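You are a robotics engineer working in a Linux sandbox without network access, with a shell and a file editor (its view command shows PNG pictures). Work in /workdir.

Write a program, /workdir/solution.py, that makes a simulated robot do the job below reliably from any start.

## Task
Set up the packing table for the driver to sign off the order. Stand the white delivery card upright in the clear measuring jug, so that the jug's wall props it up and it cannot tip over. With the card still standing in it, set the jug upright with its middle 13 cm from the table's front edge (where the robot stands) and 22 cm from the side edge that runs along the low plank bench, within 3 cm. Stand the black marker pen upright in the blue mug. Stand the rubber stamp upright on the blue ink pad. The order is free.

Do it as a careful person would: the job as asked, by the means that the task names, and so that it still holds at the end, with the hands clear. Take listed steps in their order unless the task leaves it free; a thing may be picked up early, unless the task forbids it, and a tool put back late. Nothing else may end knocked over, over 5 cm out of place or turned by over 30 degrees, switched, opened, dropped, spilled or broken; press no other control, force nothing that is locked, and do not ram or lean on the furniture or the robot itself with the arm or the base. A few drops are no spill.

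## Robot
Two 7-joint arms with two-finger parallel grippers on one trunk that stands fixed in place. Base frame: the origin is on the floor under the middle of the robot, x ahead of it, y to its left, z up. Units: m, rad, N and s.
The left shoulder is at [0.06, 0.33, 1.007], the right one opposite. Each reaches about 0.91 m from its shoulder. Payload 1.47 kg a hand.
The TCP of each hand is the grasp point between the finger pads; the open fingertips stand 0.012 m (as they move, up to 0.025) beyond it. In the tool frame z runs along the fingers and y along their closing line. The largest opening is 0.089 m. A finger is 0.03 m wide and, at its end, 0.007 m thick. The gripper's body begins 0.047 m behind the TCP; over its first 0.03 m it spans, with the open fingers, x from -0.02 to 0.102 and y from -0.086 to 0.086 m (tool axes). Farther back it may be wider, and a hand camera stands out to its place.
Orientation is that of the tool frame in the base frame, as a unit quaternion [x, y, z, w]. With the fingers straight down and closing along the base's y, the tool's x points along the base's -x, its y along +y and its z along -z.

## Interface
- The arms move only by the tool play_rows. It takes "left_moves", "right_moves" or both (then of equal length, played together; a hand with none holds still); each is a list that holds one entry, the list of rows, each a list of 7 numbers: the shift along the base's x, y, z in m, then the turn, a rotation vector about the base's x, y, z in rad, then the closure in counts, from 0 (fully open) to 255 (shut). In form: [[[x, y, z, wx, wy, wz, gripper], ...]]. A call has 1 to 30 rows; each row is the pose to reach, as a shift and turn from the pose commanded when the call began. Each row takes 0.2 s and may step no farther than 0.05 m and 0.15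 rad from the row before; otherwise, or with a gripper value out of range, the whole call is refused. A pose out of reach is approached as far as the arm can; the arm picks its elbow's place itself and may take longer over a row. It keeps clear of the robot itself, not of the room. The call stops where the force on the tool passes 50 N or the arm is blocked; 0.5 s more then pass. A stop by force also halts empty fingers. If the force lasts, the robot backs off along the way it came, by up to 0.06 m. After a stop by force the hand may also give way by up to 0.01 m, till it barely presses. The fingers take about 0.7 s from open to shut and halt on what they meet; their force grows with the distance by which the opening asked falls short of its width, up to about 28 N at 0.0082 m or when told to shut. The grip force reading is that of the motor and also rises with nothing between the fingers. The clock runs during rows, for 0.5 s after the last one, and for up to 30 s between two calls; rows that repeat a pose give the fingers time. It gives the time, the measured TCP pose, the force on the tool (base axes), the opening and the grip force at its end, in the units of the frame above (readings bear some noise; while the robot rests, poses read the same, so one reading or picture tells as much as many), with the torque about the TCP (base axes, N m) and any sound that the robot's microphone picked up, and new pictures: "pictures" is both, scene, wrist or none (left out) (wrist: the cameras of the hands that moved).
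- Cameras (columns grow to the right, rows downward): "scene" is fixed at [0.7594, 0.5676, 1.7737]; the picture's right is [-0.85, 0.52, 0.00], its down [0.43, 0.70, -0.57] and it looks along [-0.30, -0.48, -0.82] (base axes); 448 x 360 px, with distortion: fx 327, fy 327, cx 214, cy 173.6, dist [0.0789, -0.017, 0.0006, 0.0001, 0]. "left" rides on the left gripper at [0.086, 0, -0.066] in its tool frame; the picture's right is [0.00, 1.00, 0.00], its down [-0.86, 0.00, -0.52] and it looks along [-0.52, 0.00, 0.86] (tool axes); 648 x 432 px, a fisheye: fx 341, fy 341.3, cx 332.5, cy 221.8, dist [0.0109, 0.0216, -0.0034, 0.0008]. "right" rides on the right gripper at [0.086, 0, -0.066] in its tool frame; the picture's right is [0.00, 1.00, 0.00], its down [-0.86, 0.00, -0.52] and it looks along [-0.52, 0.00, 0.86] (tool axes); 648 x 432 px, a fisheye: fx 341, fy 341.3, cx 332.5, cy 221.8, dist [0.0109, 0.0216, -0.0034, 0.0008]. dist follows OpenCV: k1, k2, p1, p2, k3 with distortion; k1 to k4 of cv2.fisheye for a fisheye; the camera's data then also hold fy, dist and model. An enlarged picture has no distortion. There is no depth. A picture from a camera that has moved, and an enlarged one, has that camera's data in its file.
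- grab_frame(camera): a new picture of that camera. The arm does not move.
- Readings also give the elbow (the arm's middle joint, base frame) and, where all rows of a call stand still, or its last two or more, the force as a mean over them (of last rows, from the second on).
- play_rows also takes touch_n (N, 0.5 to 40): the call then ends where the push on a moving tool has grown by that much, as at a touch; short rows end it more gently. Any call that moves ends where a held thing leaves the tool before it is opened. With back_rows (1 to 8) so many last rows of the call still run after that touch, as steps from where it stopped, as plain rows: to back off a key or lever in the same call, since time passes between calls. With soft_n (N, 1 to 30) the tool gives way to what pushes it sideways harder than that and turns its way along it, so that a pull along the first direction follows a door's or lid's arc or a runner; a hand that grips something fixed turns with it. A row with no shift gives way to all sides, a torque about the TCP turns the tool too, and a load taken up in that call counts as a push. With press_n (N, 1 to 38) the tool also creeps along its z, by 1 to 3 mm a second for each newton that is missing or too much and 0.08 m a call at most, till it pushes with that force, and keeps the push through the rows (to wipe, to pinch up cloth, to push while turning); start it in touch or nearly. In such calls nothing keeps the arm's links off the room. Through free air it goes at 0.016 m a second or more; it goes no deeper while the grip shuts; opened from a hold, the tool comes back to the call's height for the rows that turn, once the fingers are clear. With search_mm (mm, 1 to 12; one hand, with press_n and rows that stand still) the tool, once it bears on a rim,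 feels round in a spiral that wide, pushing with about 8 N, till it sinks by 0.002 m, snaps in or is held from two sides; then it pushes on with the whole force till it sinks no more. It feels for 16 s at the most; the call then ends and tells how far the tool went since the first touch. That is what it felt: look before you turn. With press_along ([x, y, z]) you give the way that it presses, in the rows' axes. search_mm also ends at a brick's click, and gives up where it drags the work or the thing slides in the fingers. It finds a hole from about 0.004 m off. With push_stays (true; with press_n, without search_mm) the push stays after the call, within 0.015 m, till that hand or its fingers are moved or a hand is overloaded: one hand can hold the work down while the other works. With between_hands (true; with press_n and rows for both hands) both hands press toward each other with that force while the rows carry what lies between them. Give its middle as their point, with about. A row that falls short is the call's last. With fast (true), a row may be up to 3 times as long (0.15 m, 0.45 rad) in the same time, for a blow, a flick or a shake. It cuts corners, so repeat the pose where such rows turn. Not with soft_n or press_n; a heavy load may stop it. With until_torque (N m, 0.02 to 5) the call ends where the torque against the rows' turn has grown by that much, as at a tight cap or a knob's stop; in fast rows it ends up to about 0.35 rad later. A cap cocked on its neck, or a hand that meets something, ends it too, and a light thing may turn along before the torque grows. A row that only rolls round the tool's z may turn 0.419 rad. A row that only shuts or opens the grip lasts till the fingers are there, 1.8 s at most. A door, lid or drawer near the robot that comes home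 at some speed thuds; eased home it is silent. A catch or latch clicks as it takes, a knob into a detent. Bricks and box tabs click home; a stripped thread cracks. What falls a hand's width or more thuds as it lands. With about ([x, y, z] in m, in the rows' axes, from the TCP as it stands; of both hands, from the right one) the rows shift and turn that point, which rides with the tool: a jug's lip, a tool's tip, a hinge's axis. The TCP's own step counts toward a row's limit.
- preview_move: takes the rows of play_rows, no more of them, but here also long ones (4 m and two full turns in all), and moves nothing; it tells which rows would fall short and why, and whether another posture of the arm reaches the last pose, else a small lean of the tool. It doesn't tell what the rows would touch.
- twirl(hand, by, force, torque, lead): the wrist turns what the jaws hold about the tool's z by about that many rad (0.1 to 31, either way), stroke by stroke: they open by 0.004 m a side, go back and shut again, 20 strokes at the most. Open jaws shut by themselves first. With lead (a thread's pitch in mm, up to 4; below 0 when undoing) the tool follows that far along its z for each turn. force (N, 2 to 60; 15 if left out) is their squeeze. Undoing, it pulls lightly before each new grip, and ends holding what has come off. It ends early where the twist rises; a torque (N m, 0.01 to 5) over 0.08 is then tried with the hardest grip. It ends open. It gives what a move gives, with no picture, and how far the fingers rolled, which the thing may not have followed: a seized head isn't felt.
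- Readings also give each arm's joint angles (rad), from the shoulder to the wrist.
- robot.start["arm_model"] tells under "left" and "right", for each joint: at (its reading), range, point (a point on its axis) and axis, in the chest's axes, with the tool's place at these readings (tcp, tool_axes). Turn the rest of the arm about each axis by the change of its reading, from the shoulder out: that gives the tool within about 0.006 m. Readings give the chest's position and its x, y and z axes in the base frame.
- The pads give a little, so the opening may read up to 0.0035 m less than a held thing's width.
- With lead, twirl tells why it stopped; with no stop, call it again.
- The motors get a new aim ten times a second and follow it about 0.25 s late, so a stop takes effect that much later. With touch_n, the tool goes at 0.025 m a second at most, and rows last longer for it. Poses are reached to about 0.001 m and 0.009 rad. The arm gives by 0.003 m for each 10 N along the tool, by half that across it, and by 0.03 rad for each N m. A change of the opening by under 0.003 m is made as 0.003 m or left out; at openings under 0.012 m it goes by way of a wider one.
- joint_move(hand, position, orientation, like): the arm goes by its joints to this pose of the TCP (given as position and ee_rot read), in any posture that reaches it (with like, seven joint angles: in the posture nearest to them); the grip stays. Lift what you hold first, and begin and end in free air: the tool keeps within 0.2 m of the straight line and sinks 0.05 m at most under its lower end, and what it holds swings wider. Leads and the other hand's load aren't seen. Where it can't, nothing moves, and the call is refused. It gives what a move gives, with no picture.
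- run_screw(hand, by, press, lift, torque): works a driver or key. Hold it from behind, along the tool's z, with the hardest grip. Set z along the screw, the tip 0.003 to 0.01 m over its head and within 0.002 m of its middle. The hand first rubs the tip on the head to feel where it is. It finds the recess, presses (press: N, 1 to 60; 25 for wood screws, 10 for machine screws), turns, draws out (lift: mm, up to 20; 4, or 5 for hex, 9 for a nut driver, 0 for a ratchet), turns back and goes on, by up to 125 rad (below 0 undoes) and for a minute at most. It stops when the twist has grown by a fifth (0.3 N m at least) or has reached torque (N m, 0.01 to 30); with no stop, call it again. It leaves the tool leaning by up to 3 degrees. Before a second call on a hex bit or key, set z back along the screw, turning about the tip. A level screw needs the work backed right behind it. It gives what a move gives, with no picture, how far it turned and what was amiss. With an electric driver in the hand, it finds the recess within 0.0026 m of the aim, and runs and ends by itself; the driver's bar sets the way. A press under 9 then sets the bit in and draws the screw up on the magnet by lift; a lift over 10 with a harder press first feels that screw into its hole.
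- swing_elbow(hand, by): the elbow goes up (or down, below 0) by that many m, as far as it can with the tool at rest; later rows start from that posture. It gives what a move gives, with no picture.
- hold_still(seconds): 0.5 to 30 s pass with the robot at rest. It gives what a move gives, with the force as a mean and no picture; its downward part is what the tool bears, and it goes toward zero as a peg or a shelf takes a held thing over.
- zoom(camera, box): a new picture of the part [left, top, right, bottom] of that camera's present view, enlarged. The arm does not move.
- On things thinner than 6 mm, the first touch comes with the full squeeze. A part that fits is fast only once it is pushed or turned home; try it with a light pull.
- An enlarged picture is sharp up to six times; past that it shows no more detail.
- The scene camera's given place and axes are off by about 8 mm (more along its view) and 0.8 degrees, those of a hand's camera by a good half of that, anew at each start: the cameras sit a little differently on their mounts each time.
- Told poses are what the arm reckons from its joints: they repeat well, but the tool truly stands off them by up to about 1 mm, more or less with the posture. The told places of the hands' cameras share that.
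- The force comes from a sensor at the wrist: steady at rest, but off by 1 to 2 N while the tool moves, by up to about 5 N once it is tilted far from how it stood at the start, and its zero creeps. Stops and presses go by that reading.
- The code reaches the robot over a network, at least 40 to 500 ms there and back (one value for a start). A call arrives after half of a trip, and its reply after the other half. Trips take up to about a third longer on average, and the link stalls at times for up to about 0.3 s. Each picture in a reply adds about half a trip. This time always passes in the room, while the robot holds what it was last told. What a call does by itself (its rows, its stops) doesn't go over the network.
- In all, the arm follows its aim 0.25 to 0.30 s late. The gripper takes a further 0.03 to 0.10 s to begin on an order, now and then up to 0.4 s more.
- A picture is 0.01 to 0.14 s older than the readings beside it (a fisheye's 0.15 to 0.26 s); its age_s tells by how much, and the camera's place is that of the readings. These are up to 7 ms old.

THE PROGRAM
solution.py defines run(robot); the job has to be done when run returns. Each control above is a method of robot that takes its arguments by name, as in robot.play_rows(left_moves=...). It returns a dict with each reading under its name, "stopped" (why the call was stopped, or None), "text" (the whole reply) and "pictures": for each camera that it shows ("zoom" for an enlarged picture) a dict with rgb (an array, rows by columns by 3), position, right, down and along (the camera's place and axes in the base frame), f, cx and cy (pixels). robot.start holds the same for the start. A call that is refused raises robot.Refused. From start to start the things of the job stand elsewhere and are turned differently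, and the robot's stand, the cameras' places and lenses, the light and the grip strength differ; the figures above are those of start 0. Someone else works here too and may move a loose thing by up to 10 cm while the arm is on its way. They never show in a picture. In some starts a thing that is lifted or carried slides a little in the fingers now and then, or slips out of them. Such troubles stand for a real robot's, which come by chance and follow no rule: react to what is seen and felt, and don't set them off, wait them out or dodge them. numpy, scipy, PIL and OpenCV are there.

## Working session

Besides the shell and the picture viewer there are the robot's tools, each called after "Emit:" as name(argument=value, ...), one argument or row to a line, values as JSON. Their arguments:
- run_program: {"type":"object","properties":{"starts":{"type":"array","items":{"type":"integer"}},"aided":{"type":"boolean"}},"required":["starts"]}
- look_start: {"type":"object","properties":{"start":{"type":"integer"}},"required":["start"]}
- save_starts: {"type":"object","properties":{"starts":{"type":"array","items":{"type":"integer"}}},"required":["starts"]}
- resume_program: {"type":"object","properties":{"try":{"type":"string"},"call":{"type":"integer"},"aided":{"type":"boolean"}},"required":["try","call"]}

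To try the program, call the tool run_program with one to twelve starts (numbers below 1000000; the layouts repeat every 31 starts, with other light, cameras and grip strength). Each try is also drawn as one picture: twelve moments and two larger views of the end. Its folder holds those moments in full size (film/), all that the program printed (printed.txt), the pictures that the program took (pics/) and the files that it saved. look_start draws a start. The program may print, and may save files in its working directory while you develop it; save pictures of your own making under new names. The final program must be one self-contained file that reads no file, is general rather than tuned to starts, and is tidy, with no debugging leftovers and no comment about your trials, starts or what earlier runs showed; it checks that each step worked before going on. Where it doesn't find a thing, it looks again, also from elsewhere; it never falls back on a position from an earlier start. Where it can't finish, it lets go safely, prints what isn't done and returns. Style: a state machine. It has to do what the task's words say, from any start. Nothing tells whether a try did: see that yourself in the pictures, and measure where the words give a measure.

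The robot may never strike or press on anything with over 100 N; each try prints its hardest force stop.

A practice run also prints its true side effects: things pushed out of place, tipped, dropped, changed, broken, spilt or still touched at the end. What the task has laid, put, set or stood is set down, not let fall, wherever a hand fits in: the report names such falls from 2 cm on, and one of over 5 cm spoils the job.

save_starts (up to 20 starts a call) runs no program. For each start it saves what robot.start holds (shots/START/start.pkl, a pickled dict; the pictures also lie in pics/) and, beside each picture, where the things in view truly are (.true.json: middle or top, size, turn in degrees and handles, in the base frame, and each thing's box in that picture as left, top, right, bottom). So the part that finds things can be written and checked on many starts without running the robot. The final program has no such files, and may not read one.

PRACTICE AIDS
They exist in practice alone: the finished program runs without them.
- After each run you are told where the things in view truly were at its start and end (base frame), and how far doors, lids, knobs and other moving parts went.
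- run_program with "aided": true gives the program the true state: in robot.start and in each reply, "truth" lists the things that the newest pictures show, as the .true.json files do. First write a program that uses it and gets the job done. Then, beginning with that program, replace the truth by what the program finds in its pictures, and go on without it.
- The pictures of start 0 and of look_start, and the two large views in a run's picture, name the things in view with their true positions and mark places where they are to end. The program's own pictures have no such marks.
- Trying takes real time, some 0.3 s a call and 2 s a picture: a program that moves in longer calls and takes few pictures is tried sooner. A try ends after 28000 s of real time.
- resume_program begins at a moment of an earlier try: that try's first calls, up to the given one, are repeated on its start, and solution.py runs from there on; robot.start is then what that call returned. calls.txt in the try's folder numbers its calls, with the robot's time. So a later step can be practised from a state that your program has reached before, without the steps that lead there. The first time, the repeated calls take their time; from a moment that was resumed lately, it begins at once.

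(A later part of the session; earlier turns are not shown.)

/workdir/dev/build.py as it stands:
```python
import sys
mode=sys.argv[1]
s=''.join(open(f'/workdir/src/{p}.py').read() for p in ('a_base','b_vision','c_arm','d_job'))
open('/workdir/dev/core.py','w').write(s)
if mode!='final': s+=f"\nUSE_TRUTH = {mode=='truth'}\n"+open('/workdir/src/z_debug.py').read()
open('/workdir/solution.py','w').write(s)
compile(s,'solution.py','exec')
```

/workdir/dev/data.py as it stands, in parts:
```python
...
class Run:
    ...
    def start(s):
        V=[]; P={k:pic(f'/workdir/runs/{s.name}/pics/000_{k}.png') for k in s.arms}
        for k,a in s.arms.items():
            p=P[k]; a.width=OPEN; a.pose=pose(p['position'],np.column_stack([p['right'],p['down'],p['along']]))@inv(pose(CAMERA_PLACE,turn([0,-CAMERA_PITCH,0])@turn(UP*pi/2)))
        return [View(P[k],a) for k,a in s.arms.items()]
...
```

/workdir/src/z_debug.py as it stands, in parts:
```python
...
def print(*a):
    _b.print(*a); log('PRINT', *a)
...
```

View /workdir/runs/010_start9/film.png

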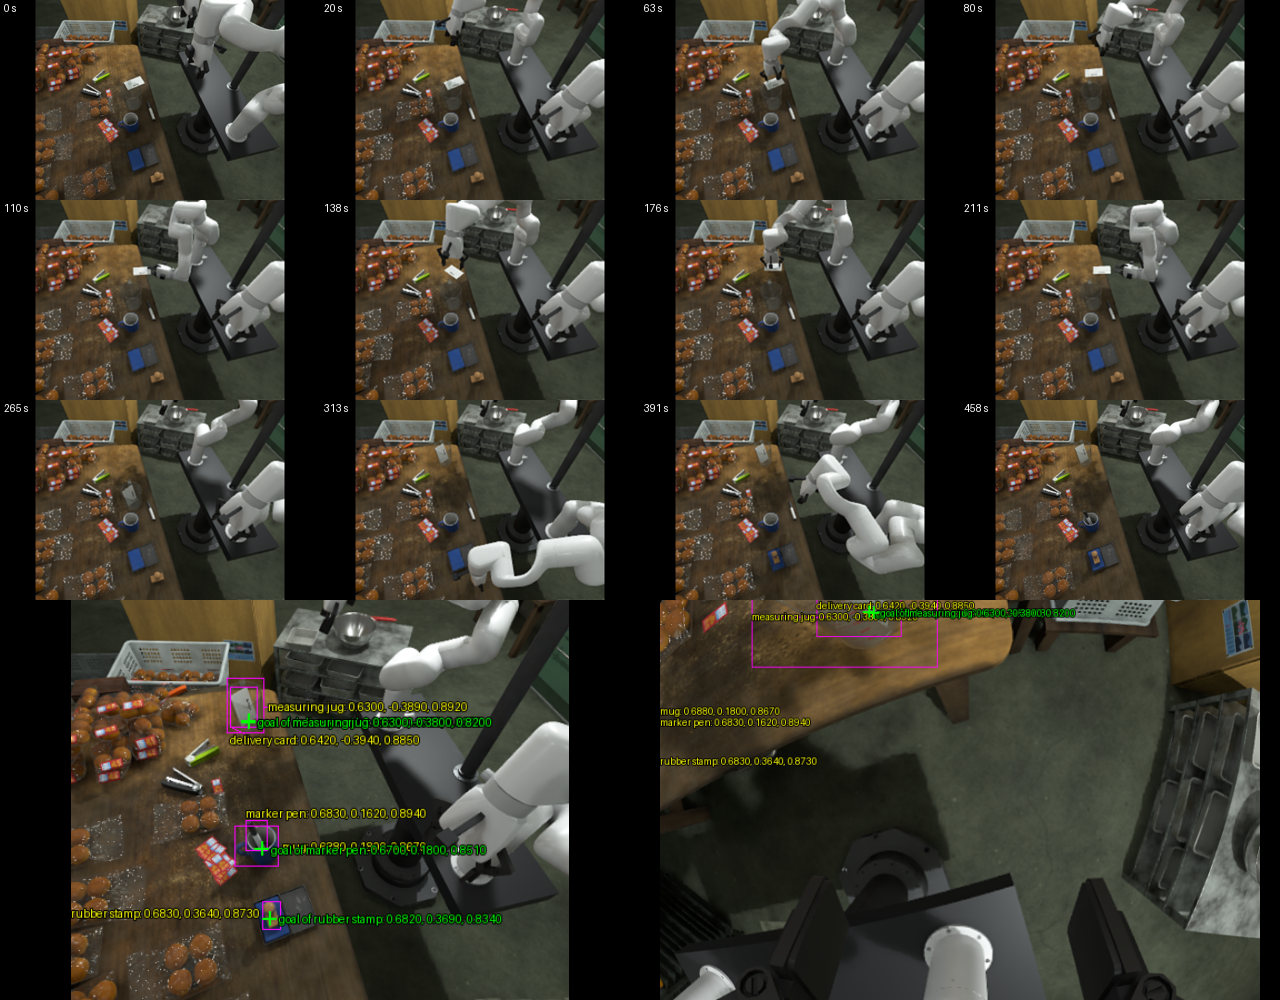

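```bash
cd /workdir && grep -E "see|PRINT|END" runs/010_start9/log.txt | cut -c1-120 | sed -n 11,200p; grep -n -B14 -A4 "PRINT" runs/010_start9/log.txt | grep -v see | cut -c1-170; python3 dev/build.py final; cp solution.py dev/final_v1.py
```

```text
   see find card True s 1.00 err [ 0 -1  0] yaw -0 up 1.00 0s
   see find_near card True s 0.98 err [ 0 -2  0] yaw -1 up 1.00 0s
   see find card True s 1.00 err [ 0 -1  0] yaw -0 up 1.00 0s
   see find_near card True s 0.97 err [ 0 -1  0] yaw 0 up 1.00 0s
   see find card True s 1.00 err [ 0 -1  0] yaw -0 up 1.00 0s
PRINT STAND_CARD: the card slipped out of the fingers
   see find card True s 1.00 err [0 0 0] yaw 1 up 1.00 1s
   see find card True s 1.00 err [ 0 -1  0] yaw 0 up 1.00 0s
   see find_near card True s 1.00 err [ 0 -1  0] yaw 0 up 1.00 0s
   see find card True s 1.00 err [ 0 -1  0] yaw 0 up 1.00 0s
   see find_near card True s 1.00 err [ 0 -2  0] yaw 0 up 1.00 0s
   see find card True s 1.00 err [0 0 1] yaw -0 up 1.00 0s
   see find_load card 0.0032 s 0.71 err [ 0 -1 -1] yaw 5 up 0.07 0s
   see find jug True s 0.62 err [-2 -1  1] yaw -2 up 1.00 0s
   see find_load card 0.0015 s 0.74 err [ 0 -1  0] yaw -1 up 0.07 0s
   see find jug True s 0.60 err [-1 -1  1] yaw -0 up 1.00 0s
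   see find jug True s 0.74 err [0 0 1] yaw -0 up 1.00 0s
   see find_inside card True s 0.72 err [0 1 1] yaw 0 up 0.29 0s
   see find jug True s 0.86 err [ 0 -1  1] yaw -0 up 1.00 0s
   see find_near jug True s 0.82 err [ 0 -1  1] yaw 0 up 1.00 0s
   see find_load jug 0.0157 s 0.85 err [-1  0  1] yaw -0 up 1.00 0s
   see find jug True s 0.87 err [ 0 -2  1] yaw 0 up 1.00 0s
   see find pad True s 0.98 err [0 0 1] yaw 0 up 1.00 0s
   see find stamp True s 0.62 err [-1 -2  1] yaw -0 up 1.00 0s
   see find_near stamp True s 0.54 err [ 0 -2  1] yaw 1 up 1.00 0s
   see find_near pad True s 0.82 err [-2  1  1] yaw 0 up 1.00 0s
   see find_load stamp 0.01 s 0.60 err [-1  3 -6] yaw 0 up 0.99 0s
   see find pad True s 0.97 err [0 0 1] yaw 0 up 1.00 0s
   see find stamp True s 0.71 err [ 1 -2  1] yaw -1 up 1.00 0s
   see find mug True s 0.81 err [ 1 -1  1] yaw 1 up 1.00 0s
   see find pen True s 0.95 err [1 1 1] yaw 0 up 1.00 0s
   see find_near pen True s 0.71 err [1 7 1] yaw -1 up 1.00 0s
PRINT PICK_PEN: the pen slipped out of the fingers
   see find mug True s 0.80 err [ 1 -1  1] yaw 1 up 1.00 0s
   see find pen True s 0.90 err [2 1 2] yaw 0 up 1.00 2s
   see find pen True s 0.95 err [1 2 2] yaw 0 up 1.00 0s
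   see find_near pen True s 0.66 err [0 3 2] yaw -2 up 1.00 0s
   see find_load pen 0.0046 s 0.95 err [2 0 0] yaw -5 up 0.09 0s
   see find mug True s 0.77 err [-1 -9  1] yaw -23 up 1.00 0s
   see find_load pen 0.0005 s 0.96 err [ 2  0 -1] yaw -3 up 0.11 0s
   see find mug True s 0.81 err [-1 -9  1] yaw -23 up 1.00 0s
   see find mug True s 0.79 err [ 1 -1  1] yaw 1 up 1.00 0s
   see find_inside pen True s 0.80 err [ 1  1 -1] yaw -3 up 0.29 0s
   see find jug True s 0.87 err [ 0 -2  1] yaw -0 up 1.00 0s
   see find_inside card True s 0.91 err [-1 -1  1] yaw -0 up 0.29 0s
   see find jug True s 0.87 err [ 0 -2  1] yaw 0 up 1.00 0s
   see find pad True s 0.98 err [0 0 1] yaw 0 up 1.00 0s
   see find stamp True s 0.71 err [ 1 -3  1] yaw -1 up 1.00 0s
   see find mug True s 0.79 err [ 1 -1  1] yaw 1 up 1.00 0s
   see find_inside pen True s 0.79 err [ 1  1 -1] yaw -3 up 0.29 0s
END {'card': ([0.642, -0.394, 0.885], 122.0, 74), 'jug': ([0.63, -0.389, 0.892], -90.0, 0), 'table': ([0.635, 0.15, 0.82
56-36 97.8 r [0.4692, -0.2593, 1.0062] w 0.0888 F [0.5, 0.5, -0.7] slide_card/locate/look_down/face/travel/move  
57-37 PIC slide_card/locate
59-   plan card_grasp 33 of 132 slack 0.48 gap 0.010 cost 0.03
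60-   plan card_grasp 33 of 132 slack 0.48 gap 0.010 cost 0.03
61-38 103.4 r [0.3647, -0.3023, 0.855] w 0.0348 F [0.6, 0.6, -0.5] pick_card/take/travel/move  
62-39 107.0 r [0.4054, -0.233, 0.8221] w 0.0348 F [1.4, 0.6, -1.6] pick_card/take/travel/move  
63-40 110.4 r [0.4593, -0.2421, 0.8216] w 0.0348 F [1.2, 0.4, -1.7] pick_card/take/move  
64-41 112.0 r [0.4605, -0.2423, 0.8218] w 0.0024 F [1.1, 0.6, -1.6] pick_card/take/grip  
65-42 114.4 r [0.4901, -0.242, 0.8916] w 0.0024 F [1.3, 0.5, -1.7] pick_card/move  
66-      * card [0.555, -0.247, 0.891] -9.0 0 [0.89, 0.893]
67-   plan insert 11 of 22 slack 0.55 gap 0.010 cost 0.00
68-43 121.2 r [0.5603, -0.2054, 1.0937] w 0.0 F [0.5, 0.8, -0.7] stand_card/insert/travel/move stopped in row 30 (right hand): the held thing left the tool; the commanded
69-      * card [0.584, -0.252, 0.821] -56.0 0 [0.82, 0.822]
70:PRINT STAND_CARD: the card slipped out of the fingers
71-44 122.6 r [0.5603, -0.2053, 1.0937] w 0.0348 F [0.4, 0.7, -0.6] recover/grip  
72-45 124.8 r [0.5238, -0.1598, 1.1328] w 0.0348 F [0.6, 0.6, -0.7] recover/withdraw  
73-46 130.0 r [0.5883, -0.3949, 1.098] w 0.0888 F [0.1, 0.6, -0.6] slide_card/locate/sweep/look_down/face/travel/move  
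74-47 132.0 r [0.5915, -0.4437, 1.1062] w 0.0888 F [0.1, 0.7, -0.6] slide_card/locate/sweep/look_down/face/travel/move  
--
222-135 338.2 l [0.6183, 0.1924, 1.0659] w 0.0888 F [-1.2, 0.3, 0.9] pick_pen/locate/look_down/face/travel/move  
223-136 PIC pick_pen/locate
225-137 340.7 l [0.4924, 0.1311, 1.0141] w 0.0888 F [-1.0, 0.3, 0.9] pick_pen/locate/look_down/face/travel/move  
226-138 PIC pick_pen/locate
228-   plan pick_pen 3 of 132 slack 0.72 gap 0.006 cost 0.21
229-139 345.0 l [0.5453, 0.0604, 0.9013] w 0.0451 F [1.1, -0.2, -0.6] pick_pen/take/travel/move  
230-140 348.1 l [0.5453, 0.0602, 0.8509] w 0.0451 F [1.1, -0.5, -0.1] pick_pen/take/move  
231-141 PIC pick_pen/take
233-142 349.7 l [0.5449, 0.0601, 0.851] w 0.0199 F [1.1, -0.4, 0.1] pick_pen/take/grip  
234-143 351.1 l [0.5441, 0.0596, 0.8764] w 0.0 F [0.9, -0.4, -0.6] pick_pen/move stopped in row 5 (left hand): the held thing left the tool; the commanded pose is now the
235-      * pen [0.534, 0.107, 0.828] -87.0 42 [0.814, 0.842]
236:PRINT PICK_PEN: the pen slipped out of the fingers
237-144 352.6 l [0.5443, 0.0598, 0.8763] w 0.0348 F [0.7, -0.2, -0.7] recover/grip  
238-      * pen [0.532, 0.107, 0.828] -87.0 54 [0.814, 0.842]
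239-145 354.0 l [0.5446, 0.0456, 0.9072] w 0.0348 F [1.2, -0.2, -1.0] recover/withdraw  
240-146 357.9 l [0.6185, 0.192, 1.0658] w 0.0883 F [-1.3, -0.1, 1.2] pick_pen/locate/look_down/face/travel/move  
```

Emit:
run_program(
  starts=[13,14,15,16],
)

```text
start 13: the program ran to its end; ended at 356 s after 137 calls; force stops 0; side effects: none; picture: runs/011_start13/film.png
truly, at the start (base frame, m): delivery card middle [0.64, -0.256, 0.821], turned 29.0 degrees; measuring jug middle [0.688, -0.089, 0.892], turned -90.0 degrees; packing table front top [0.685, 0.15, 0.82], turned -90.0 degrees; marker pen middle [0.567, 0.031, 0.829], turned 99.0 degrees; mug middle [0.62, 0.178, 0.867], turned -2.0 degrees; rubber stamp middle [0.632, 0.489, 0.859], turned -49.0 degrees; ink pad top [0.682, 0.306, 0.834], turned 83.0 degrees
truly, at the end (base frame, m): delivery card middle [0.686, -0.402, 0.885], turned 97.0 degrees; measuring jug middle [0.679, -0.391, 0.892], turned -105.0 degrees; packing table front top [0.685, 0.15, 0.82], turned -90.0 degrees; marker pen middle [0.615, 0.163, 0.894], turned 130.0 degrees; mug middle [0.62, 0.178, 0.867], turned -2.0 degrees; rubber stamp middle [0.684, 0.306, 0.873], turned -96.0 degrees; ink pad top [0.682, 0.305, 0.834], turned 83.0 degrees
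truly, parts that move: green stapler cover turns from 4 (shut) to 125 (open) degrees: 4.5 at the start, 4.5 to 4.5 on the way, 4.5 at the end; green stapler magazine turns from 14 (shut) to 0 (open) degrees: 14 at the start, 14 to 14 on the way, 14 at the end; black stapler magazine turns from 14 (shut) to 0 (open) degrees: 14 at the start, 14 to 14 on the way, 14 at the end; staple drawer slides from 0 (shut) to 300 (open) mm: 0 at the start, 0 to 0 on the way, 0 at the end; black stapler cover turns from 4 (shut) to 125 (open) degrees: 4.5 at the start, 4.5 to 4.5 on the way, 4.5 at the end
PICK_PEN: the fingers did not close on the pen

start 14: the program ran to its end; ended at 341 s after 132 calls; force stops 1, the hardest at 50 N; side effects: none; picture: runs/011_start14/film.png
truly, at the start (base frame, m): delivery card middle [0.547, -0.304, 0.821], turned -148.0 degrees; measuring jug middle [0.592, -0.045, 0.892], turned -90.0 degrees; packing table front top [0.585, 0.15, 0.82], turned -90.0 degrees; marker pen middle [0.5, 0.1, 0.829], turned -90.0 degrees; mug middle [0.591, 0.176, 0.867], turned -3.0 degrees; rubber stamp middle [0.689, 0.344, 0.859], turned 127.0 degrees; ink pad top [0.548, 0.524, 0.834], turned 96.0 degrees
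truly, at the end (base frame, m): delivery card middle [0.589, -0.393, 0.885], turned -63.0 degrees; measuring jug middle [0.578, -0.387, 0.892], turned -90.0 degrees; packing table front top [0.585, 0.15, 0.82], turned -90.0 degrees; marker pen middle [0.584, 0.159, 0.894], turned -48.0 degrees; mug middle [0.591, 0.176, 0.867], turned -3.0 degrees; rubber stamp middle [0.548, 0.523, 0.873], turned 100.0 degrees; ink pad top [0.548, 0.524, 0.834], turned 96.0 degrees; ink pad middle [0.512, 0.52, 0.828], turned 96.0 degrees
truly, parts that move: green stapler cover turns from 4 (shut) to 125 (open) degrees: 4.5 at the start, 4.5 to 4.5 on the way, 4.5 at the end; green stapler magazine turns from 14 (shut) to 0 (open) degrees: 14 at the start, 14 to 14 on the way, 14 at the end; black stapler magazine turns from 14 (shut) to 0 (open) degrees: 14 at the start, 14 to 14 on the way, 14 at the end; staple drawer slides from 0 (shut) to 300 (open) mm: 0 at the start, 0 to 0 on the way, 0 at the end; black stapler cover turns from 4 (shut) to 125 (open) degrees: 4.5 at the start, 4.5 to 4.5 on the way, 4.5 at the end

start 15: the program ran to its end; ended at 339 s after 150 calls; force stops 0; side effects: none; picture: runs/011_start15/film.png
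truly, at the start (base frame, m): delivery card middle [0.669, -0.275, 0.821], turned -64.0 degrees; measuring jug middle [0.695, -0.046, 0.892], turned -90.0 degrees; packing table front top [0.685, 0.1, 0.82], turned -90.0 degrees; marker pen middle [0.592, 0.124, 0.829], turned -76.0 degrees; mug middle [0.703, 0.233, 0.867], turned 100.0 degrees; rubber stamp middle [0.611, 0.245, 0.859], turned -77.0 degrees; ink pad top [0.647, 0.38, 0.834], turned -66.0 degrees
truly, at the end (base frame, m): delivery card middle [0.687, -0.451, 0.885], turned 100.0 degrees; measuring jug middle [0.679, -0.44, 0.892], turned -104.0 degrees; packing table front top [0.685, 0.1, 0.82], turned -90.0 degrees; marker pen middle [0.709, 0.194, 0.894], turned -85.0 degrees; mug middle [0.703, 0.233, 0.867], turned 100.0 degrees; rubber stamp middle [0.649, 0.38, 0.873], turned -67.0 degrees; ink pad top [0.647, 0.38, 0.834], turned -66.0 degrees
truly, parts that move: green stapler cover turns from 4 (shut) to 125 (open) degrees: 4.5 at the start, 4.5 to 4.5 on the way, 4.5 at the end; green stapler magazine turns from 14 (shut) to 0 (open) degrees: 14 at the start, 14 to 14 on the way, 14 at the end; black stapler magazine turns from 14 (shut) to 0 (open) degrees: 14 at the start, 14 to 14 on the way, 14 at the end; staple drawer slides from 0 (shut) to 300 (open) mm: 0 at the start, 0 to 0 on the way, 0 at the end; black stapler cover turns from 4 (shut) to 125 (open) degrees: 4.5 at the start, 4.5 to 4.5 on the way, 4.5 at the end

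start 16: the program ran to its end; ended at 411 s after 153 calls; force stops 0; side effects: none; picture: runs/011_start16/film.png
truly, at the start (base frame, m): delivery card middle [0.592, -0.341, 0.821], turned 127.0 degrees; measuring jug middle [0.657, -0.081, 0.892], turned -90.0 degrees; packing table front top [0.635, 0.1, 0.82], turned -90.0 degrees; marker pen middle [0.54, 0.059, 0.829], turned -74.0 degrees; mug middle [0.664, 0.129, 0.867], turned -125.0 degrees; rubber stamp middle [0.527, 0.371, 0.859], turned 135.0 degrees; ink pad top [0.669, 0.303, 0.834], turned -79.0 degrees
truly, at the end (base frame, m): delivery card middle [0.637, -0.448, 0.885], turned -82.0 degrees; measuring jug middle [0.629, -0.438, 0.892], turned -105.0 degrees; packing table front top [0.635, 0.1, 0.82], turned -90.0 degrees; marker pen middle [0.676, 0.142, 0.895], turned 29.0 degrees; mug middle [0.664, 0.129, 0.867], turned -125.0 degrees; rubber stamp middle [0.669, 0.306, 0.873], turned 99.0 degrees; ink pad top [0.669, 0.303, 0.834], turned -79.0 degrees
truly, parts that move: green stapler cover turns from 4 (shut) to 125 (open) degrees: 4.5 at the start, 4.5 to 4.5 on the way, 4.5 at the end; green stapler magazine turns from 14 (shut) to 0 (open) degrees: 14 at the start, 14 to 14 on the way, 14 at the end; black stapler magazine turns from 14 (shut) to 0 (open) degrees: 14 at the start, 14 to 14 on the way, 14 at the end; staple drawer slides from 0 (shut) to 300 (open) mm: 0 at the start, 0 to 0 on the way, 0 at the end; black stapler cover turns from 4 (shut) to 125 (open) degrees: 4.5 at the start, 4.5 to 4.5 on the way, 4.5 at the end; label drawer slides from 0 (shut) to 300 (open) mm: 0 at the start, 0 to 0 on the way, 0 at the end
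```

```bash
cd /workdir; ls runs/011_start14; grep -n -i -B4 -A3 "50 N\|passed\|force on the tool" runs/011_start14/calls.txt | cut -c1-260 | head -80
```

```text
calls.txt
film
film.png
pics
printed.txt
solution.py
```

View /workdir/runs/011_start14/film.png

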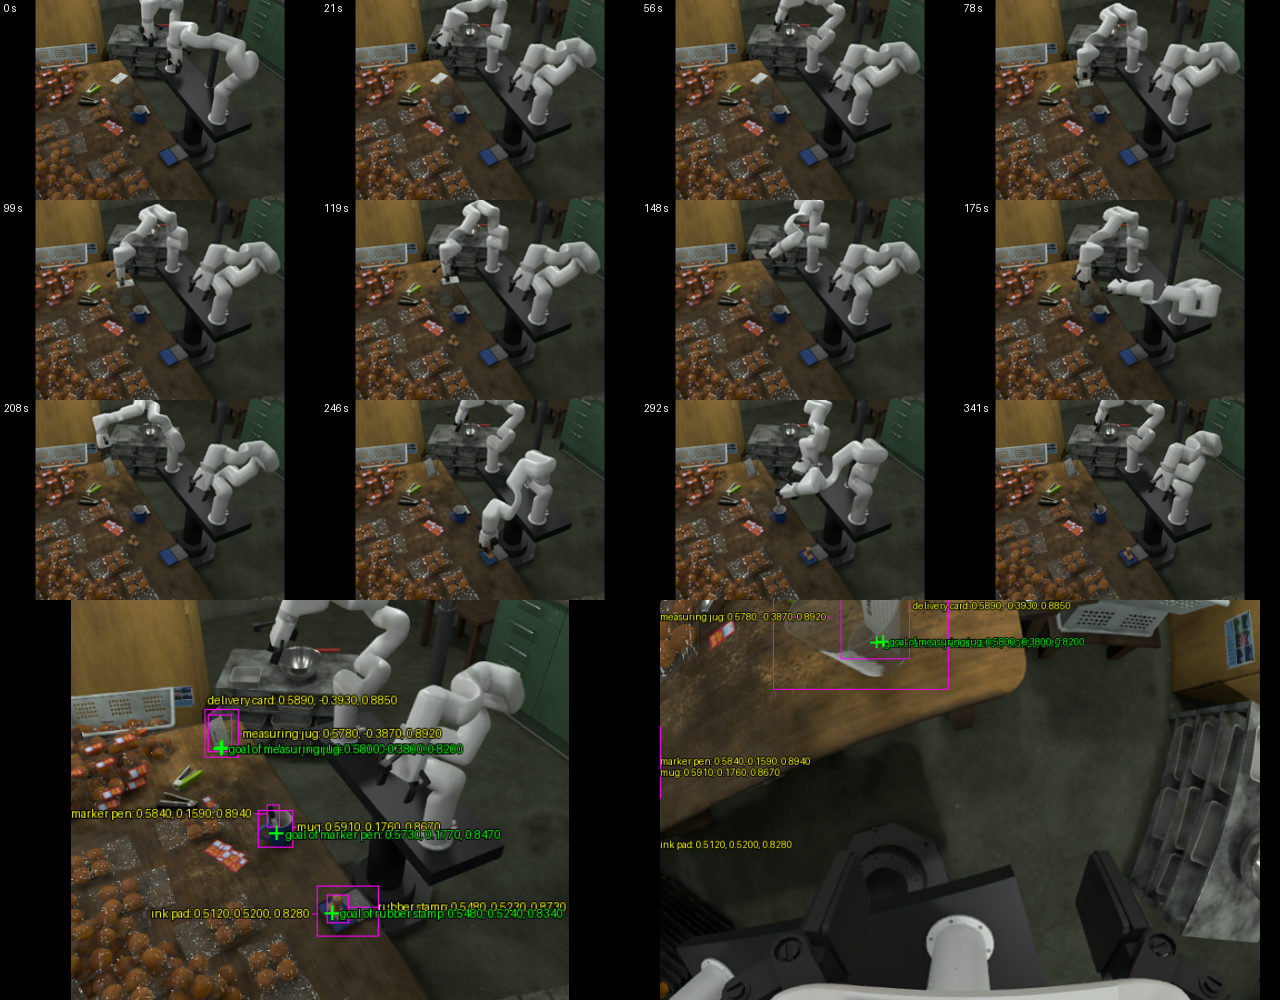

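```bash
cd /workdir && cut -c1-110 runs/011_start14/calls.txt | sed -n 1,70p; grep -c . runs/011_start14/calls.txt; grep -i stop runs/011_start14/calls.txt | cut -c1-200
```

```text
1 5.8 s play_rows
2 8.5 s play_rows
3 13.8 s play_rows
4 17.2 s play_rows
5 17.6 s grab_frame
6 21.0 s play_rows
7 21.3 s grab_frame
8 24.6 s play_rows
9 25.0 s grab_frame
10 29.4 s play_rows
11 33.2 s play_rows
12 33.5 s grab_frame
13 36.7 s play_rows
14 37.1 s grab_frame
15 40.4 s play_rows
16 40.7 s grab_frame
17 56.5 s play_rows
18 59.6 s play_rows
19 59.9 s zoom
20 63.6 s play_rows
21 66.7 s play_rows
22 68.6 s play_rows
23 69.0 s grab_frame
24 71.0 s play_rows
25 77.8 s play_rows
26 79.7 s play_rows
27 81.9 s play_rows
28 86.9 s play_rows
29 87.2 s zoom
30 90.2 s play_rows
31 93.2 s play_rows
32 95.2 s play_rows
33 95.5 s grab_frame
34 97.5 s play_rows
35 98.8 s play_rows
36 101.1 s play_rows
37 104.0 s play_rows
38 104.3 s zoom
39 107.3 s play_rows
40 110.4 s play_rows
41 112.3 s play_rows
42 112.6 s grab_frame
43 114.7 s play_rows
44 118.5 s play_rows
45 120.8 s play_rows
46 123.5 s play_rows
47 123.8 s zoom
48 129.5 s play_rows
49 133.4 s play_rows
50 137.0 s play_rows
51 138.6 s play_rows
52 141.3 s play_rows
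53 148.2 s play_rows
54 155.0 s play_rows
55 156.7 s play_rows
56 161.2 s play_rows
57 161.6 s zoom
58 165.4 s play_rows
59 165.8 s zoom
60 171.4 s play_rows
61 173.9 s play_rows
62 175.3 s play_rows
63 178.6 s play_rows
64 183.1 s play_rows
65 185.3 s play_rows
66 185.6 s zoom
67 188.0 s play_rows
68 188.3 s zoom
69 192.4 s play_rows
70 196.2 s play_rows
132
```

```bash
cd /workdir && python3 dev/build.py debug
```

```text
(no output)
```

Emit:
run_program(
  starts=[14,13],
  aided=true,
)

```text
start 14: the program ran to its end; ended at 333 s after 126 calls; force stops 0; side effects: none; picture: runs/012_start14/film.png
truly, at the start (base frame, m): delivery card middle [0.547, -0.304, 0.821], turned -148.0 degrees; measuring jug middle [0.592, -0.045, 0.892], turned -90.0 degrees; packing table front top [0.585, 0.15, 0.82], turned -90.0 degrees; marker pen middle [0.5, 0.1, 0.829], turned -90.0 degrees; mug middle [0.591, 0.176, 0.867], turned -3.0 degrees; rubber stamp middle [0.689, 0.344, 0.859], turned 127.0 degrees; ink pad top [0.548, 0.524, 0.834], turned 96.0 degrees
truly, at the end (base frame, m): delivery card middle [0.591, -0.393, 0.885], turned -61.0 degrees; measuring jug middle [0.579, -0.387, 0.892], turned -90.0 degrees; packing table front top [0.585, 0.15, 0.82], turned -90.0 degrees; marker pen middle [0.582, 0.158, 0.894], turned -56.0 degrees; mug middle [0.591, 0.176, 0.867], turned -3.0 degrees; rubber stamp middle [0.549, 0.525, 0.873], turned 96.0 degrees; ink pad top [0.548, 0.524, 0.834], turned 96.0 degrees; ink pad middle [0.512, 0.52, 0.828], turned 96.0 degrees
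truly, parts that move: green stapler cover turns from 4 (shut) to 125 (open) degrees: 4.5 at the start, 4.5 to 4.5 on the way, 4.5 at the end; green stapler magazine turns from 14 (shut) to 0 (open) degrees: 14 at the start, 14 to 14 on the way, 14 at the end; black stapler magazine turns from 14 (shut) to 0 (open) degrees: 14 at the start, 14 to 14 on the way, 14 at the end; staple drawer slides from 0 (shut) to 300 (open) mm: 0 at the start, 0 to 0 on the way, 0 at the end; black stapler cover turns from 4 (shut) to 125 (open) degrees: 4.5 at the start, 4.5 to 4.5 on the way, 4.5 at the end

start 13: the program ran to its end; ended at 249 s after 145 calls; force stops 0; side effects: delivery card is still touched; picture: runs/012_start13/film.png
truly, at the start (base frame, m): delivery card middle [0.64, -0.256, 0.821], turned 29.0 degrees; measuring jug middle [0.688, -0.089, 0.892], turned -90.0 degrees; packing table front top [0.685, 0.15, 0.82], turned -90.0 degrees; marker pen middle [0.567, 0.031, 0.829], turned 99.0 degrees; mug middle [0.62, 0.178, 0.867], turned -2.0 degrees; rubber stamp middle [0.632, 0.489, 0.859], turned -49.0 degrees; ink pad top [0.682, 0.306, 0.834], turned 83.0 degrees
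truly, at the end (base frame, m): delivery card middle [0.329, -0.429, 1.08], turned -14.0 degrees; measuring jug middle [0.688, -0.089, 0.892], turned -90.0 degrees; packing table front top [0.685, 0.15, 0.82], turned -90.0 degrees; marker pen middle [0.567, 0.031, 0.829], turned 99.0 degrees; mug middle [0.62, 0.178, 0.867], turned -2.0 degrees; rubber stamp middle [0.632, 0.489, 0.859], turned -49.0 degrees; ink pad top [0.682, 0.306, 0.834], turned 83.0 degrees
truly, parts that move: green stapler cover turns from 4 (shut) to 125 (open) degrees: 4.5 at the start, 4.5 to 4.5 on the way, 4.5 at the end; green stapler magazine turns from 14 (shut) to 0 (open) degrees: 14 at the start, 14 to 14 on the way, 14 at the end; black stapler magazine turns from 14 (shut) to 0 (open) degrees: 14 at the start, 14 to 14 on the way, 14 at the end; staple drawer slides from 0 (shut) to 300 (open) mm: 0 at the start, 0 to 0 on the way, 0 at the end; black stapler cover turns from 4 (shut) to 125 (open) degrees: 4.5 at the start, 4.5 to 4.5 on the way, 4.5 at the end
STAND_CARD: the card does not line up with the jug
RECOVER: row 1 steps farther than a row can; nothing moved
FINISH: the right hand fell short
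RECOVER: row 1 steps farther than a row can; nothing moved
FINISH: the right hand fell short
RECOVER: row 1 steps farther than a row can; nothing moved
FINISH: the right hand fell short
RECOVER: row 1 steps farther than a row can; nothing moved
FINISH: the right hand fell short
RECOVER: row 1 steps farther than a row can; nothing moved
FINISH: the right hand fell short
RECOVER: row 1 steps farther than a row can; nothing moved
FINISH: the right hand fell short
RECOVER: row 1 steps farther than a row can; nothing moved
FINISH: the right hand fell short
RECOVER: row 1 steps farther than a row can; nothing moved
FINISH: the right hand fell short
RECOVER: row 1 steps farther than a row can; nothing moved
FINISH: the right hand fell short
RECOVER: row 1 steps farther than a row can; nothing moved
FINISH: the right hand fell short
RECOVER: row 1 steps farther than a row can; nothing moved
FINISH: the right hand fell short
RECOVER: row 1 steps farther than a row can; nothing moved
FINISH: the right hand fell short
RECOVER: row 1 steps farther than a row can; nothing moved
FINISH: the right hand fell short
RECOVER: row 1 steps farther than a row can; nothing moved
FINISH: the right hand fell short
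RECOVER: row 1 steps farther than a row can; nothing moved
FINISH: the right hand fell short
RECOVER: row 1 steps farther than a row can; nothing moved
FINISH: the right hand fell short
RECOVER: row 1 steps farther than a row can; nothing moved
FINISH: the right hand fell short
RECOVER: row 1 steps farther than a row can; nothing moved
FINISH: the right hand fell short
RECOVER: row 1 steps farther than a row can; nothing moved
FINISH: the right hand fell short
RECOVER: row 1 steps farther than a row can; nothing moved
FINISH: the right hand fell short
RECOVER: row 1 steps farther than a row can; nothing moved
Not done: the delivery card standing in the jug
Not done: the jug at its place
Not done: the stamp standing on the ink pad
Not done: the marker pen standing in the mug
```

```bash
cd /workdir; sed -n '/slide_card/,$p' runs/012_start14/log.txt | head -50 | grep -v PIC | cut -c1-150; echo; sed -n '/pick_card/,$p' runs/012_start13/log.txt | head -75 | grep -v PIC | cut -c1-200
```

```text
17 58.0 l [0.3301, 0.4296, 1.1466] w 0.0888 F [-0.3, 0.1, 0.5] slide_card/locate/work_with/park/travel/move  
18 61.1 r [0.4919, -0.3073, 1.0064] w 0.0888 F [0.2, -0.1, 0.1] slide_card/locate/look_down/face/travel/move  
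   see find card True s 1.00 err [-2 -1  0] yaw -0 up 1.00 0s
   plan card_stroke 10 of 24 slack 0.74 gap 0.044 cost 0.26
20 65.2 r [0.545, -0.3045, 0.8842] w 0.0888 F [0.1, 0.0, 0.2] slide_card/travel/move  
21 68.2 r [0.5453, -0.3046, 0.8415] w 0.0888 F [0.2, -0.1, 0.1] slide_card/move  
22 70.3 r [0.5464, -0.3044, 0.8347] w 0.0888 F [0.1, 0.0, 0.6] slide_card/lower stopped in row 6 (right hand): the force on the tool changed by as muc
   see find_near card True s 0.99 err [-1  1  0] yaw -0 up 1.00 0s
24 72.7 r [0.5464, -0.3043, 0.8342] w 0.0891 F [-3.1, 0.3, 8.9] slide_card  
25 79.5 r [0.5301, -0.2262, 0.8337] w 0.0898 F [0.9, -3.9, 9.2] slide_card  
      * card [0.533, -0.227, 0.821] 170.0 0 [0.82, 0.822]
26 81.6 r [0.529, -0.2228, 0.8342] w 0.0891 F [1.5, -3.0, 8.5] slide_card  
      * card [0.531, -0.224, 0.821] 170.0 0 [0.82, 0.822]
27 83.8 r [0.5257, -0.221, 0.8774] w 0.0888 F [0.1, 0.0, -0.1] slide_card  
      * card [0.529, -0.222, 0.821] 170.0 0 [0.82, 0.822]
28 88.8 r [0.4767, -0.2333, 1.0058] w 0.0888 F [0.1, -0.2, 0.0] slide_card/locate/look_down/face/travel/move  
   see find card True s 1.00 err [-2 -1  0] yaw 0 up 1.00 0s
   plan card_stroke 0 of 48 slack 0.74 gap 0.039 cost 0.06
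30 92.1 r [0.5514, -0.2278, 0.897] w 0.0403 F [0.1, 0.0, 0.0] slide_card/travel/move  
31 95.2 r [0.5517, -0.2273, 0.8541] w 0.0403 F [0.1, -0.2, 0.1] slide_card/move  
32 97.1 r [0.5524, -0.2275, 0.8464] w 0.0403 F [0.0, -0.1, 0.6] slide_card/lower stopped in row 6 (right hand): the force on the tool changed by as mu
   see find_near card True s 0.95 err [-2  2  0] yaw -2 up 1.00 0s
34 99.5 r [0.5529, -0.2274, 0.8462] w 0.0409 F [-1.5, -0.1, 8.6] slide_card  
35 103.3 r [0.498, -0.2561, 0.8462] w 0.0389 F [2.8, 2.0, 8.7] slide_card  
      * card [0.478, -0.245, 0.821] 171.0 0 [0.82, 0.822]
36 105.6 r [0.4949, -0.2569, 0.8896] w 0.0409 F [0.1, 0.0, 0.2] slide_card  
      * card [0.476, -0.246, 0.821] 171.0 0 [0.82, 0.822]
37 108.1 r [0.417, -0.2612, 1.0062] w 0.0888 F [0.2, 0.0, 0.2] slide_card/locate/look_down/face/travel/move  
   see find card True s 1.00 err [-2 -1  0] yaw 0 up 1.00 0s
   plan card_grasp 33 of 132 slack 0.43 gap 0.010 cost 0.03
   plan card_grasp 33 of 132 slack 0.43 gap 0.010 cost 0.03
39 114.2 r [0.3171, -0.2951, 0.8559] w 0.0347 F [0.3, 0.2, 0.0] pick_card/take/travel/move  
40 118.1 r [0.3543, -0.232, 0.8211] w 0.0347 F [0.7, -0.1, 0.2] pick_card/take/travel/move  
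41 121.7 r [0.4088, -0.2401, 0.8213] w 0.0347 F [0.4, -0.1, 0.0] pick_card/take/move  
42 123.1 r [0.4088, -0.2401, 0.8214] w 0.0023 F [0.5, 0.0, 0.1] pick_card/take/grip  
43 125.8 r [0.439, -0.2409, 0.8919] w 0.0023 F [0.6, -0.2, -0.1] pick_card/move  
      * card [0.506, -0.247, 0.892] 171.0 0 [0.89, 0.893]
   plan insert 11 of 22 slack 0.67 gap 0.010 cost 0.00
44 132.8 r [0.491, -0.2144, 1.0917] w 0.0023 F [0.5, -0.1, 0.1] stand_card/insert/travel/move  
      * card [0.536, -0.261, 1.076] 133.0 81 [1.021, 1.13]
45 139.7 r [0.6024, -0.0443, 1.1699] w 0.0023 F [0.1, -0.2, 0.6] stand_card/insert/travel/move  
      * card [0.597, -0.041, 1.103] -69.0 86 [1.039, 1.167]
46 141.5 r [0.6034, -0.0438, 1.1171] w 0.0023 F [0.2, -0.1, 0.2] stand_card/insert/travel/move  
      * card [0.598, -0.041, 1.05] -64.0 86 [0.987, 1.114]
47 146.0 l [0.5013, 0.1305, 1.0572] w 0.0888 F [1.0, 1.0, 0.5] stand_card/insert/watch/face/travel/move  

39 112.3 r [0.416, -0.3157, 0.8589] w 0.035 F [0.1, 0.4, 0.6] pick_card/take/travel/move  
40 116.1 r [0.4566, -0.241, 0.8227] w 0.035 F [0.3, 0.0, 0.9] pick_card/take/travel/move  
41 119.6 r [0.5117, -0.2489, 0.8228] w 0.035 F [0.2, 0.1, 0.6] pick_card/take/move  
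42 121.2 r [0.5117, -0.2486, 0.8229] w 0.0023 F [0.6, 0.2, 0.5] pick_card/take/grip  
43 123.8 r [0.5418, -0.2489, 0.8935] w 0.0023 F [0.5, 0.4, 0.5] pick_card/move  
      * card [0.607, -0.255, 0.892] -9.0 0 [0.891, 0.894]
   plan insert 11 of 22 slack 0.50 gap 0.010 cost 0.00
44 130.8 r [0.6095, -0.2624, 1.0998] w 0.0023 F [0.7, 0.2, 0.6] stand_card/insert/travel/move  
      * card [0.65, -0.313, 1.091] -52.0 83 [1.043, 1.14]
45 137.6 r [0.6984, -0.0906, 1.1429] w 0.0023 F [0.3, 0.1, 0.0] stand_card/insert/travel/move  
      * card [0.692, -0.088, 1.077] 112.0 86 [1.013, 1.14]
46 139.2 r [0.6992, -0.09, 1.1194] w 0.0023 F [0.2, 0.0, 0.2] stand_card/insert/travel/move  
      * card [0.693, -0.087, 1.053] 111.0 86 [0.99, 1.116]
47 143.8 l [0.6199, 0.0967, 1.059] w 0.0889 F [-0.2, 0.1, -0.2] stand_card/insert/watch/face/travel/move  
   see find_load card 0.003 s 0.69 err [ 0 -1  0] yaw -7 up 0.07 0s
   see find jug True s 0.64 err [0 0 2] yaw 1 up 1.00 0s
   plan insert 11 of 22 slack 0.42 gap 0.011 cost 0.01
49 147.9 r [0.6997, -0.0887, 1.0666] w 0.0023 F [0.3, 0.3, 0.2] stand_card/insert/move  
      * card [0.693, -0.086, 1.0] 118.0 86 [0.937, 1.064]
   see find_load card 0.0076 s 0.52 err [ 0 -1  7] yaw 5 up 0.07 0s
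   see find jug True s 0.67 err [0 0 2] yaw 0 up 1.00 0s
51 150.9 r [0.7002, -0.0879, 1.1205] w 0.0023 F [0.2, 0.1, -0.3] stand_card/insert/move  
      * card [0.693, -0.086, 1.054] 118.0 86 [0.991, 1.118]
   plan insert 11 of 22 slack 0.54 gap 0.011 cost 0.02
52 153.0 r [0.6985, -0.0884, 1.1148] w 0.0023 F [0.1, -0.2, 0.3] stand_card/insert/travel/move  
      * card [0.693, -0.086, 1.049] 110.0 86 [0.985, 1.112]
53 154.9 l [0.6187, 0.0969, 1.059] w 0.0889 F [0.2, 0.1, 0.1] stand_card/insert/watch/face/travel/move  
   see find_load card 0.0069 s 0.65 err [ 0 -1  0] yaw -16 up 0.06 0s
   see find jug True s 0.64 err [-1 -1  2] yaw -1 up 1.00 0s
   plan insert 11 of 22 slack 0.40 gap 0.011 cost 0.02
55 157.5 r [0.6992, -0.0886, 1.1203] w 0.0023 F [0.0, 0.3, 0.1] stand_card/insert/travel/move  
      * card [0.692, -0.086, 1.054] 122.0 86 [0.99, 1.118]
56 159.4 l [0.6196, 0.0971, 1.0595] w 0.0889 F [0.2, 0.3, -0.1] stand_card/insert/watch/face/travel/move  
   see find_load card 0.0023 s 0.68 err [ 0 -1  0] yaw 3 up 0.07 0s
   see find jug True s 0.63 err [0 0 2] yaw 0 up 1.00 0s
   plan insert 11 of 22 slack 0.49 gap 0.010 cost 0.02
58 163.5 r [0.6992, -0.0886, 1.0662] w 0.0023 F [0.2, 0.2, -0.3] stand_card/insert/move  
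      * card [0.693, -0.086, 1.0] 111.0 86 [0.936, 1.063]
   see find_load card 0.0072 s 0.53 err [ 0 -1  7] yaw 2 up 0.07 0s
   see find jug True s 0.64 err [0 0 2] yaw -0 up 1.00 0s
60 166.5 r [0.6989, -0.0887, 1.1209] w 0.0023 F [0.2, 0.0, -0.1] stand_card/insert/move  
      * card [0.693, -0.086, 1.055] 111.0 86 [0.991, 1.118]
PRINT STAND_CARD: the card does not line up with the jug
61 168.3 r [0.6977, -0.0884, 1.1799] w 0.0023 F [0.3, -0.4, 0.0] recover  
      * card [0.692, -0.086, 1.114] 111.0 86 [1.05, 1.177]
62 169.4 r [0.6966, -0.0895, 1.1822] w 0.0023 F [0.1, 0.1, 0.1] recover/travel/move  
      * card [0.691, -0.087, 1.116] 110.0 86 [1.053, 1.18]
PRINT RECOVER: row 1 steps farther than a row can; nothing moved
63 174.3 l [0.3297, 0.4303, 1.1476] w 0.0889 F [-0.1, 0.2, -0.2] finish/park/travel/move  
64 175.3 r [0.6963, -0.0897, 1.1846] w 0.0023 F [0.3, 0.1, 0.2] finish/park/travel/move  
      * card [0.69, -0.087, 1.118] 108.0 86 [1.055, 1.182]
PRINT FINISH: the right hand fell short
65 176.3 r [0.6957, -0.0898, 1.1868] w 0.0023 F [-0.1, 0.1, -0.2] recover  
      * card [0.69, -0.087, 1.121] 105.0 86 [1.057, 1.184]
66 177.4 r [0.6942, -0.0892, 1.1886] w 0.0023 F [0.2, 0.2, 0.0] recover/travel/move  
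PRINT RECOVER: row 1 steps farther than a row can; nothing moved
67 178.7 r [0.6931, -0.09, 1.1896] w 0.0023 F [0.5, 0.0, -0.1] finish/park/travel/move  
PRINT FINISH: the right hand fell short
68 179.9 r [0.6924, -0.0904, 1.1938] w 0.0023 F [0.5, 0.2, -0.2] recover  
      * card [0.688, -0.088, 1.127] 99.0 86 [1.063, 1.191]
69 181.0 r [0.6913, -0.0909, 1.1952] w 0.0023 F [0.1, 0.0, -0.1] recover/travel/move  
      * card [0.687, -0.088, 1.129] 99.0 86 [1.065, 1.193]
PRINT RECOVER: row 1 steps farther than a row can; nothing moved
70 182.2 r [0.6905, -0.0913, 1.1976] w 0.0023 F [-0.3, 0.4, 0.3] finish/park/travel/move  
      * card [0.686, -0.089, 1.131] 97.0 86 [1.067, 1.196]
PRINT FINISH: the right hand fell short
71 183.2 r [0.6892, -0.0919, 1.1999] w 0.0023 F [0.7, -0.2, 0.1] recover  
      * card [0.685, -0.089, 1.133] 97.0 86 [1.069, 1.197]
72 184.3 r [0.6885, -0.0923, 1.2005] w 0.0023 F [0.1, 0.0, 0.0] recover/travel/move  
PRINT RECOVER: row 1 steps farther than a row can; nothing moved
```

```bash
cd /workdir && cat > solution.py <<'E'
def run(robot):
    print(robot.start["text"][:1500])
E
```

```text
(no output)
```

Emit:
resume_program(
  try="runs/011_start14",
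  call=35,
  aided=true,
)

```text
start 14: the program ran to its end; ended at 99 s after 0 calls; force stops 1, the hardest at 50 N; side effects: delivery card is still touched; picture: runs/013_start14/film.png
truly, at the start (base frame, m): delivery card middle [0.547, -0.304, 0.821], turned -148.0 degrees; measuring jug middle [0.592, -0.045, 0.892], turned -90.0 degrees; packing table front top [0.585, 0.15, 0.82], turned -90.0 degrees; marker pen middle [0.5, 0.1, 0.829], turned -90.0 degrees; mug middle [0.591, 0.176, 0.867], turned -3.0 degrees; rubber stamp middle [0.689, 0.344, 0.859], turned 127.0 degrees; ink pad top [0.548, 0.524, 0.834], turned 96.0 degrees
truly, at the end (base frame, m): delivery card middle [0.53, -0.222, 0.821], turned 170.0 degrees; measuring jug middle [0.592, -0.045, 0.892], turned -90.0 degrees; marker pen middle [0.5, 0.1, 0.829], turned -90.0 degrees; mug middle [0.591, 0.176, 0.867], turned -3.0 degrees; rubber stamp middle [0.689, 0.344, 0.859], turned 127.0 degrees; ink pad top [0.548, 0.524, 0.834], turned 96.0 degrees; green stapler cover middle [0.756, -0.232, 0.833], turned to 4.5 degrees (shut 4.0, open 125.0); green stapler magazine middle [0.765, -0.25, 0.834], turned to 14.0 degrees (shut 14.0, open 0.0); paper label middle [0.732, -0.102, 0.82], its own corners [[0.72, -0.135, 0.82], [0.75, -0.131, 0.82], [0.744, -0.07, 0.82], [0.714, -0.073, 0.82]], 100% lying open; staple drawer middle [0.662, -0.07, 0.725], slid to 0.0 (shut 0.0, open 0.3); green stapler middle [0.774, -0.253, 0.834], turned -136.0 degrees; black stapler middle [0.828, -0.134, 0.834], turned -49.0 degrees; sweet bun middle [0.764, -0.019, 0.839]; black stapler magazine middle [0.838, -0.13, 0.834], turned to 14.0 degrees (shut 14.0, open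 0.0); black stapler cover middle [0.85, -0.112, 0.833], turned to 4.5 degrees (shut 4.0, open 125.0); sweet bun middle [0.763, 0.038, 0.838]
truly, parts that move: green stapler cover turns from 4 (shut) to 125 (open) degrees: 4.5 at the start, 4.5 to 4.5 on the way, 4.5 at the end; green stapler magazine turns from 14 (shut) to 0 (open) degrees: 14 at the start, 14 to 14 on the way, 14 at the end; black stapler magazine turns from 14 (shut) to 0 (open) degrees: 14 at the start, 14 to 14 on the way, 14 at the end; staple drawer slides from 0 (shut) to 300 (open) mm: 0 at the start, 0 to 0 on the way, 0 at the end; label drawer slides from 0 (shut) to 300 (open) mm: 0 at the start, 0 to 0 on the way, 0 at the end; black stapler cover turns from 4 (shut) to 125 (open) degrees: 4.5 at the start, 4.5 to 4.5 on the way, 4.5 at the end
clock: 98.8
left_position: [0.3303, 0.4292, 1.147]
left_ee_rot: [0.969, 0.147, 0.198, -0.028]
left_ft_force: [-0.1, -0.1, 0.4]
left_ft_torque: [-0.01, 0.02, 0.0]
left_gripper_width: 0.0888
left_finger_force: 0.1
left_joint angles: [0.157, -1.002, -0.255, 2.368, -0.325, 1.368, 0.279]
left_elbow: [-0.155, 0.3781, 1.2079]
right_position: [0.5535, -0.2265, 0.8465]
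right_ee_rot: [0.996, -0.086, 0.001, 0.0]
right_ft_force: [-0.5, -0.1, 2.2]
right_ft_torque: [-0.01, 0.07, -0.01]
right_gripper_width: 0.037
right_finger_force: 0.6
right_joint angles: [0.562, 0.284, -0.372, 2.072, 0.141, 0.808, 0.278]
right_elbow: [0.1802, -0.277, 1.2741]
right joints allow a turn about the tool's z of: [3.316, -3.491]
chest position: [0.0001, -0.0, 1.007]
chest axes: [[1.0, 0.0, 0.0], [0.0, 1.0, 0.0], [0.0, 0.0, 1.0]]
stops so far: 1, the hardest at 50 N
stopped in row 3 (right hand): the force on the tool passed its limit at 50 N (the readings are from after the stop); the commanded pose is now the measured one
```

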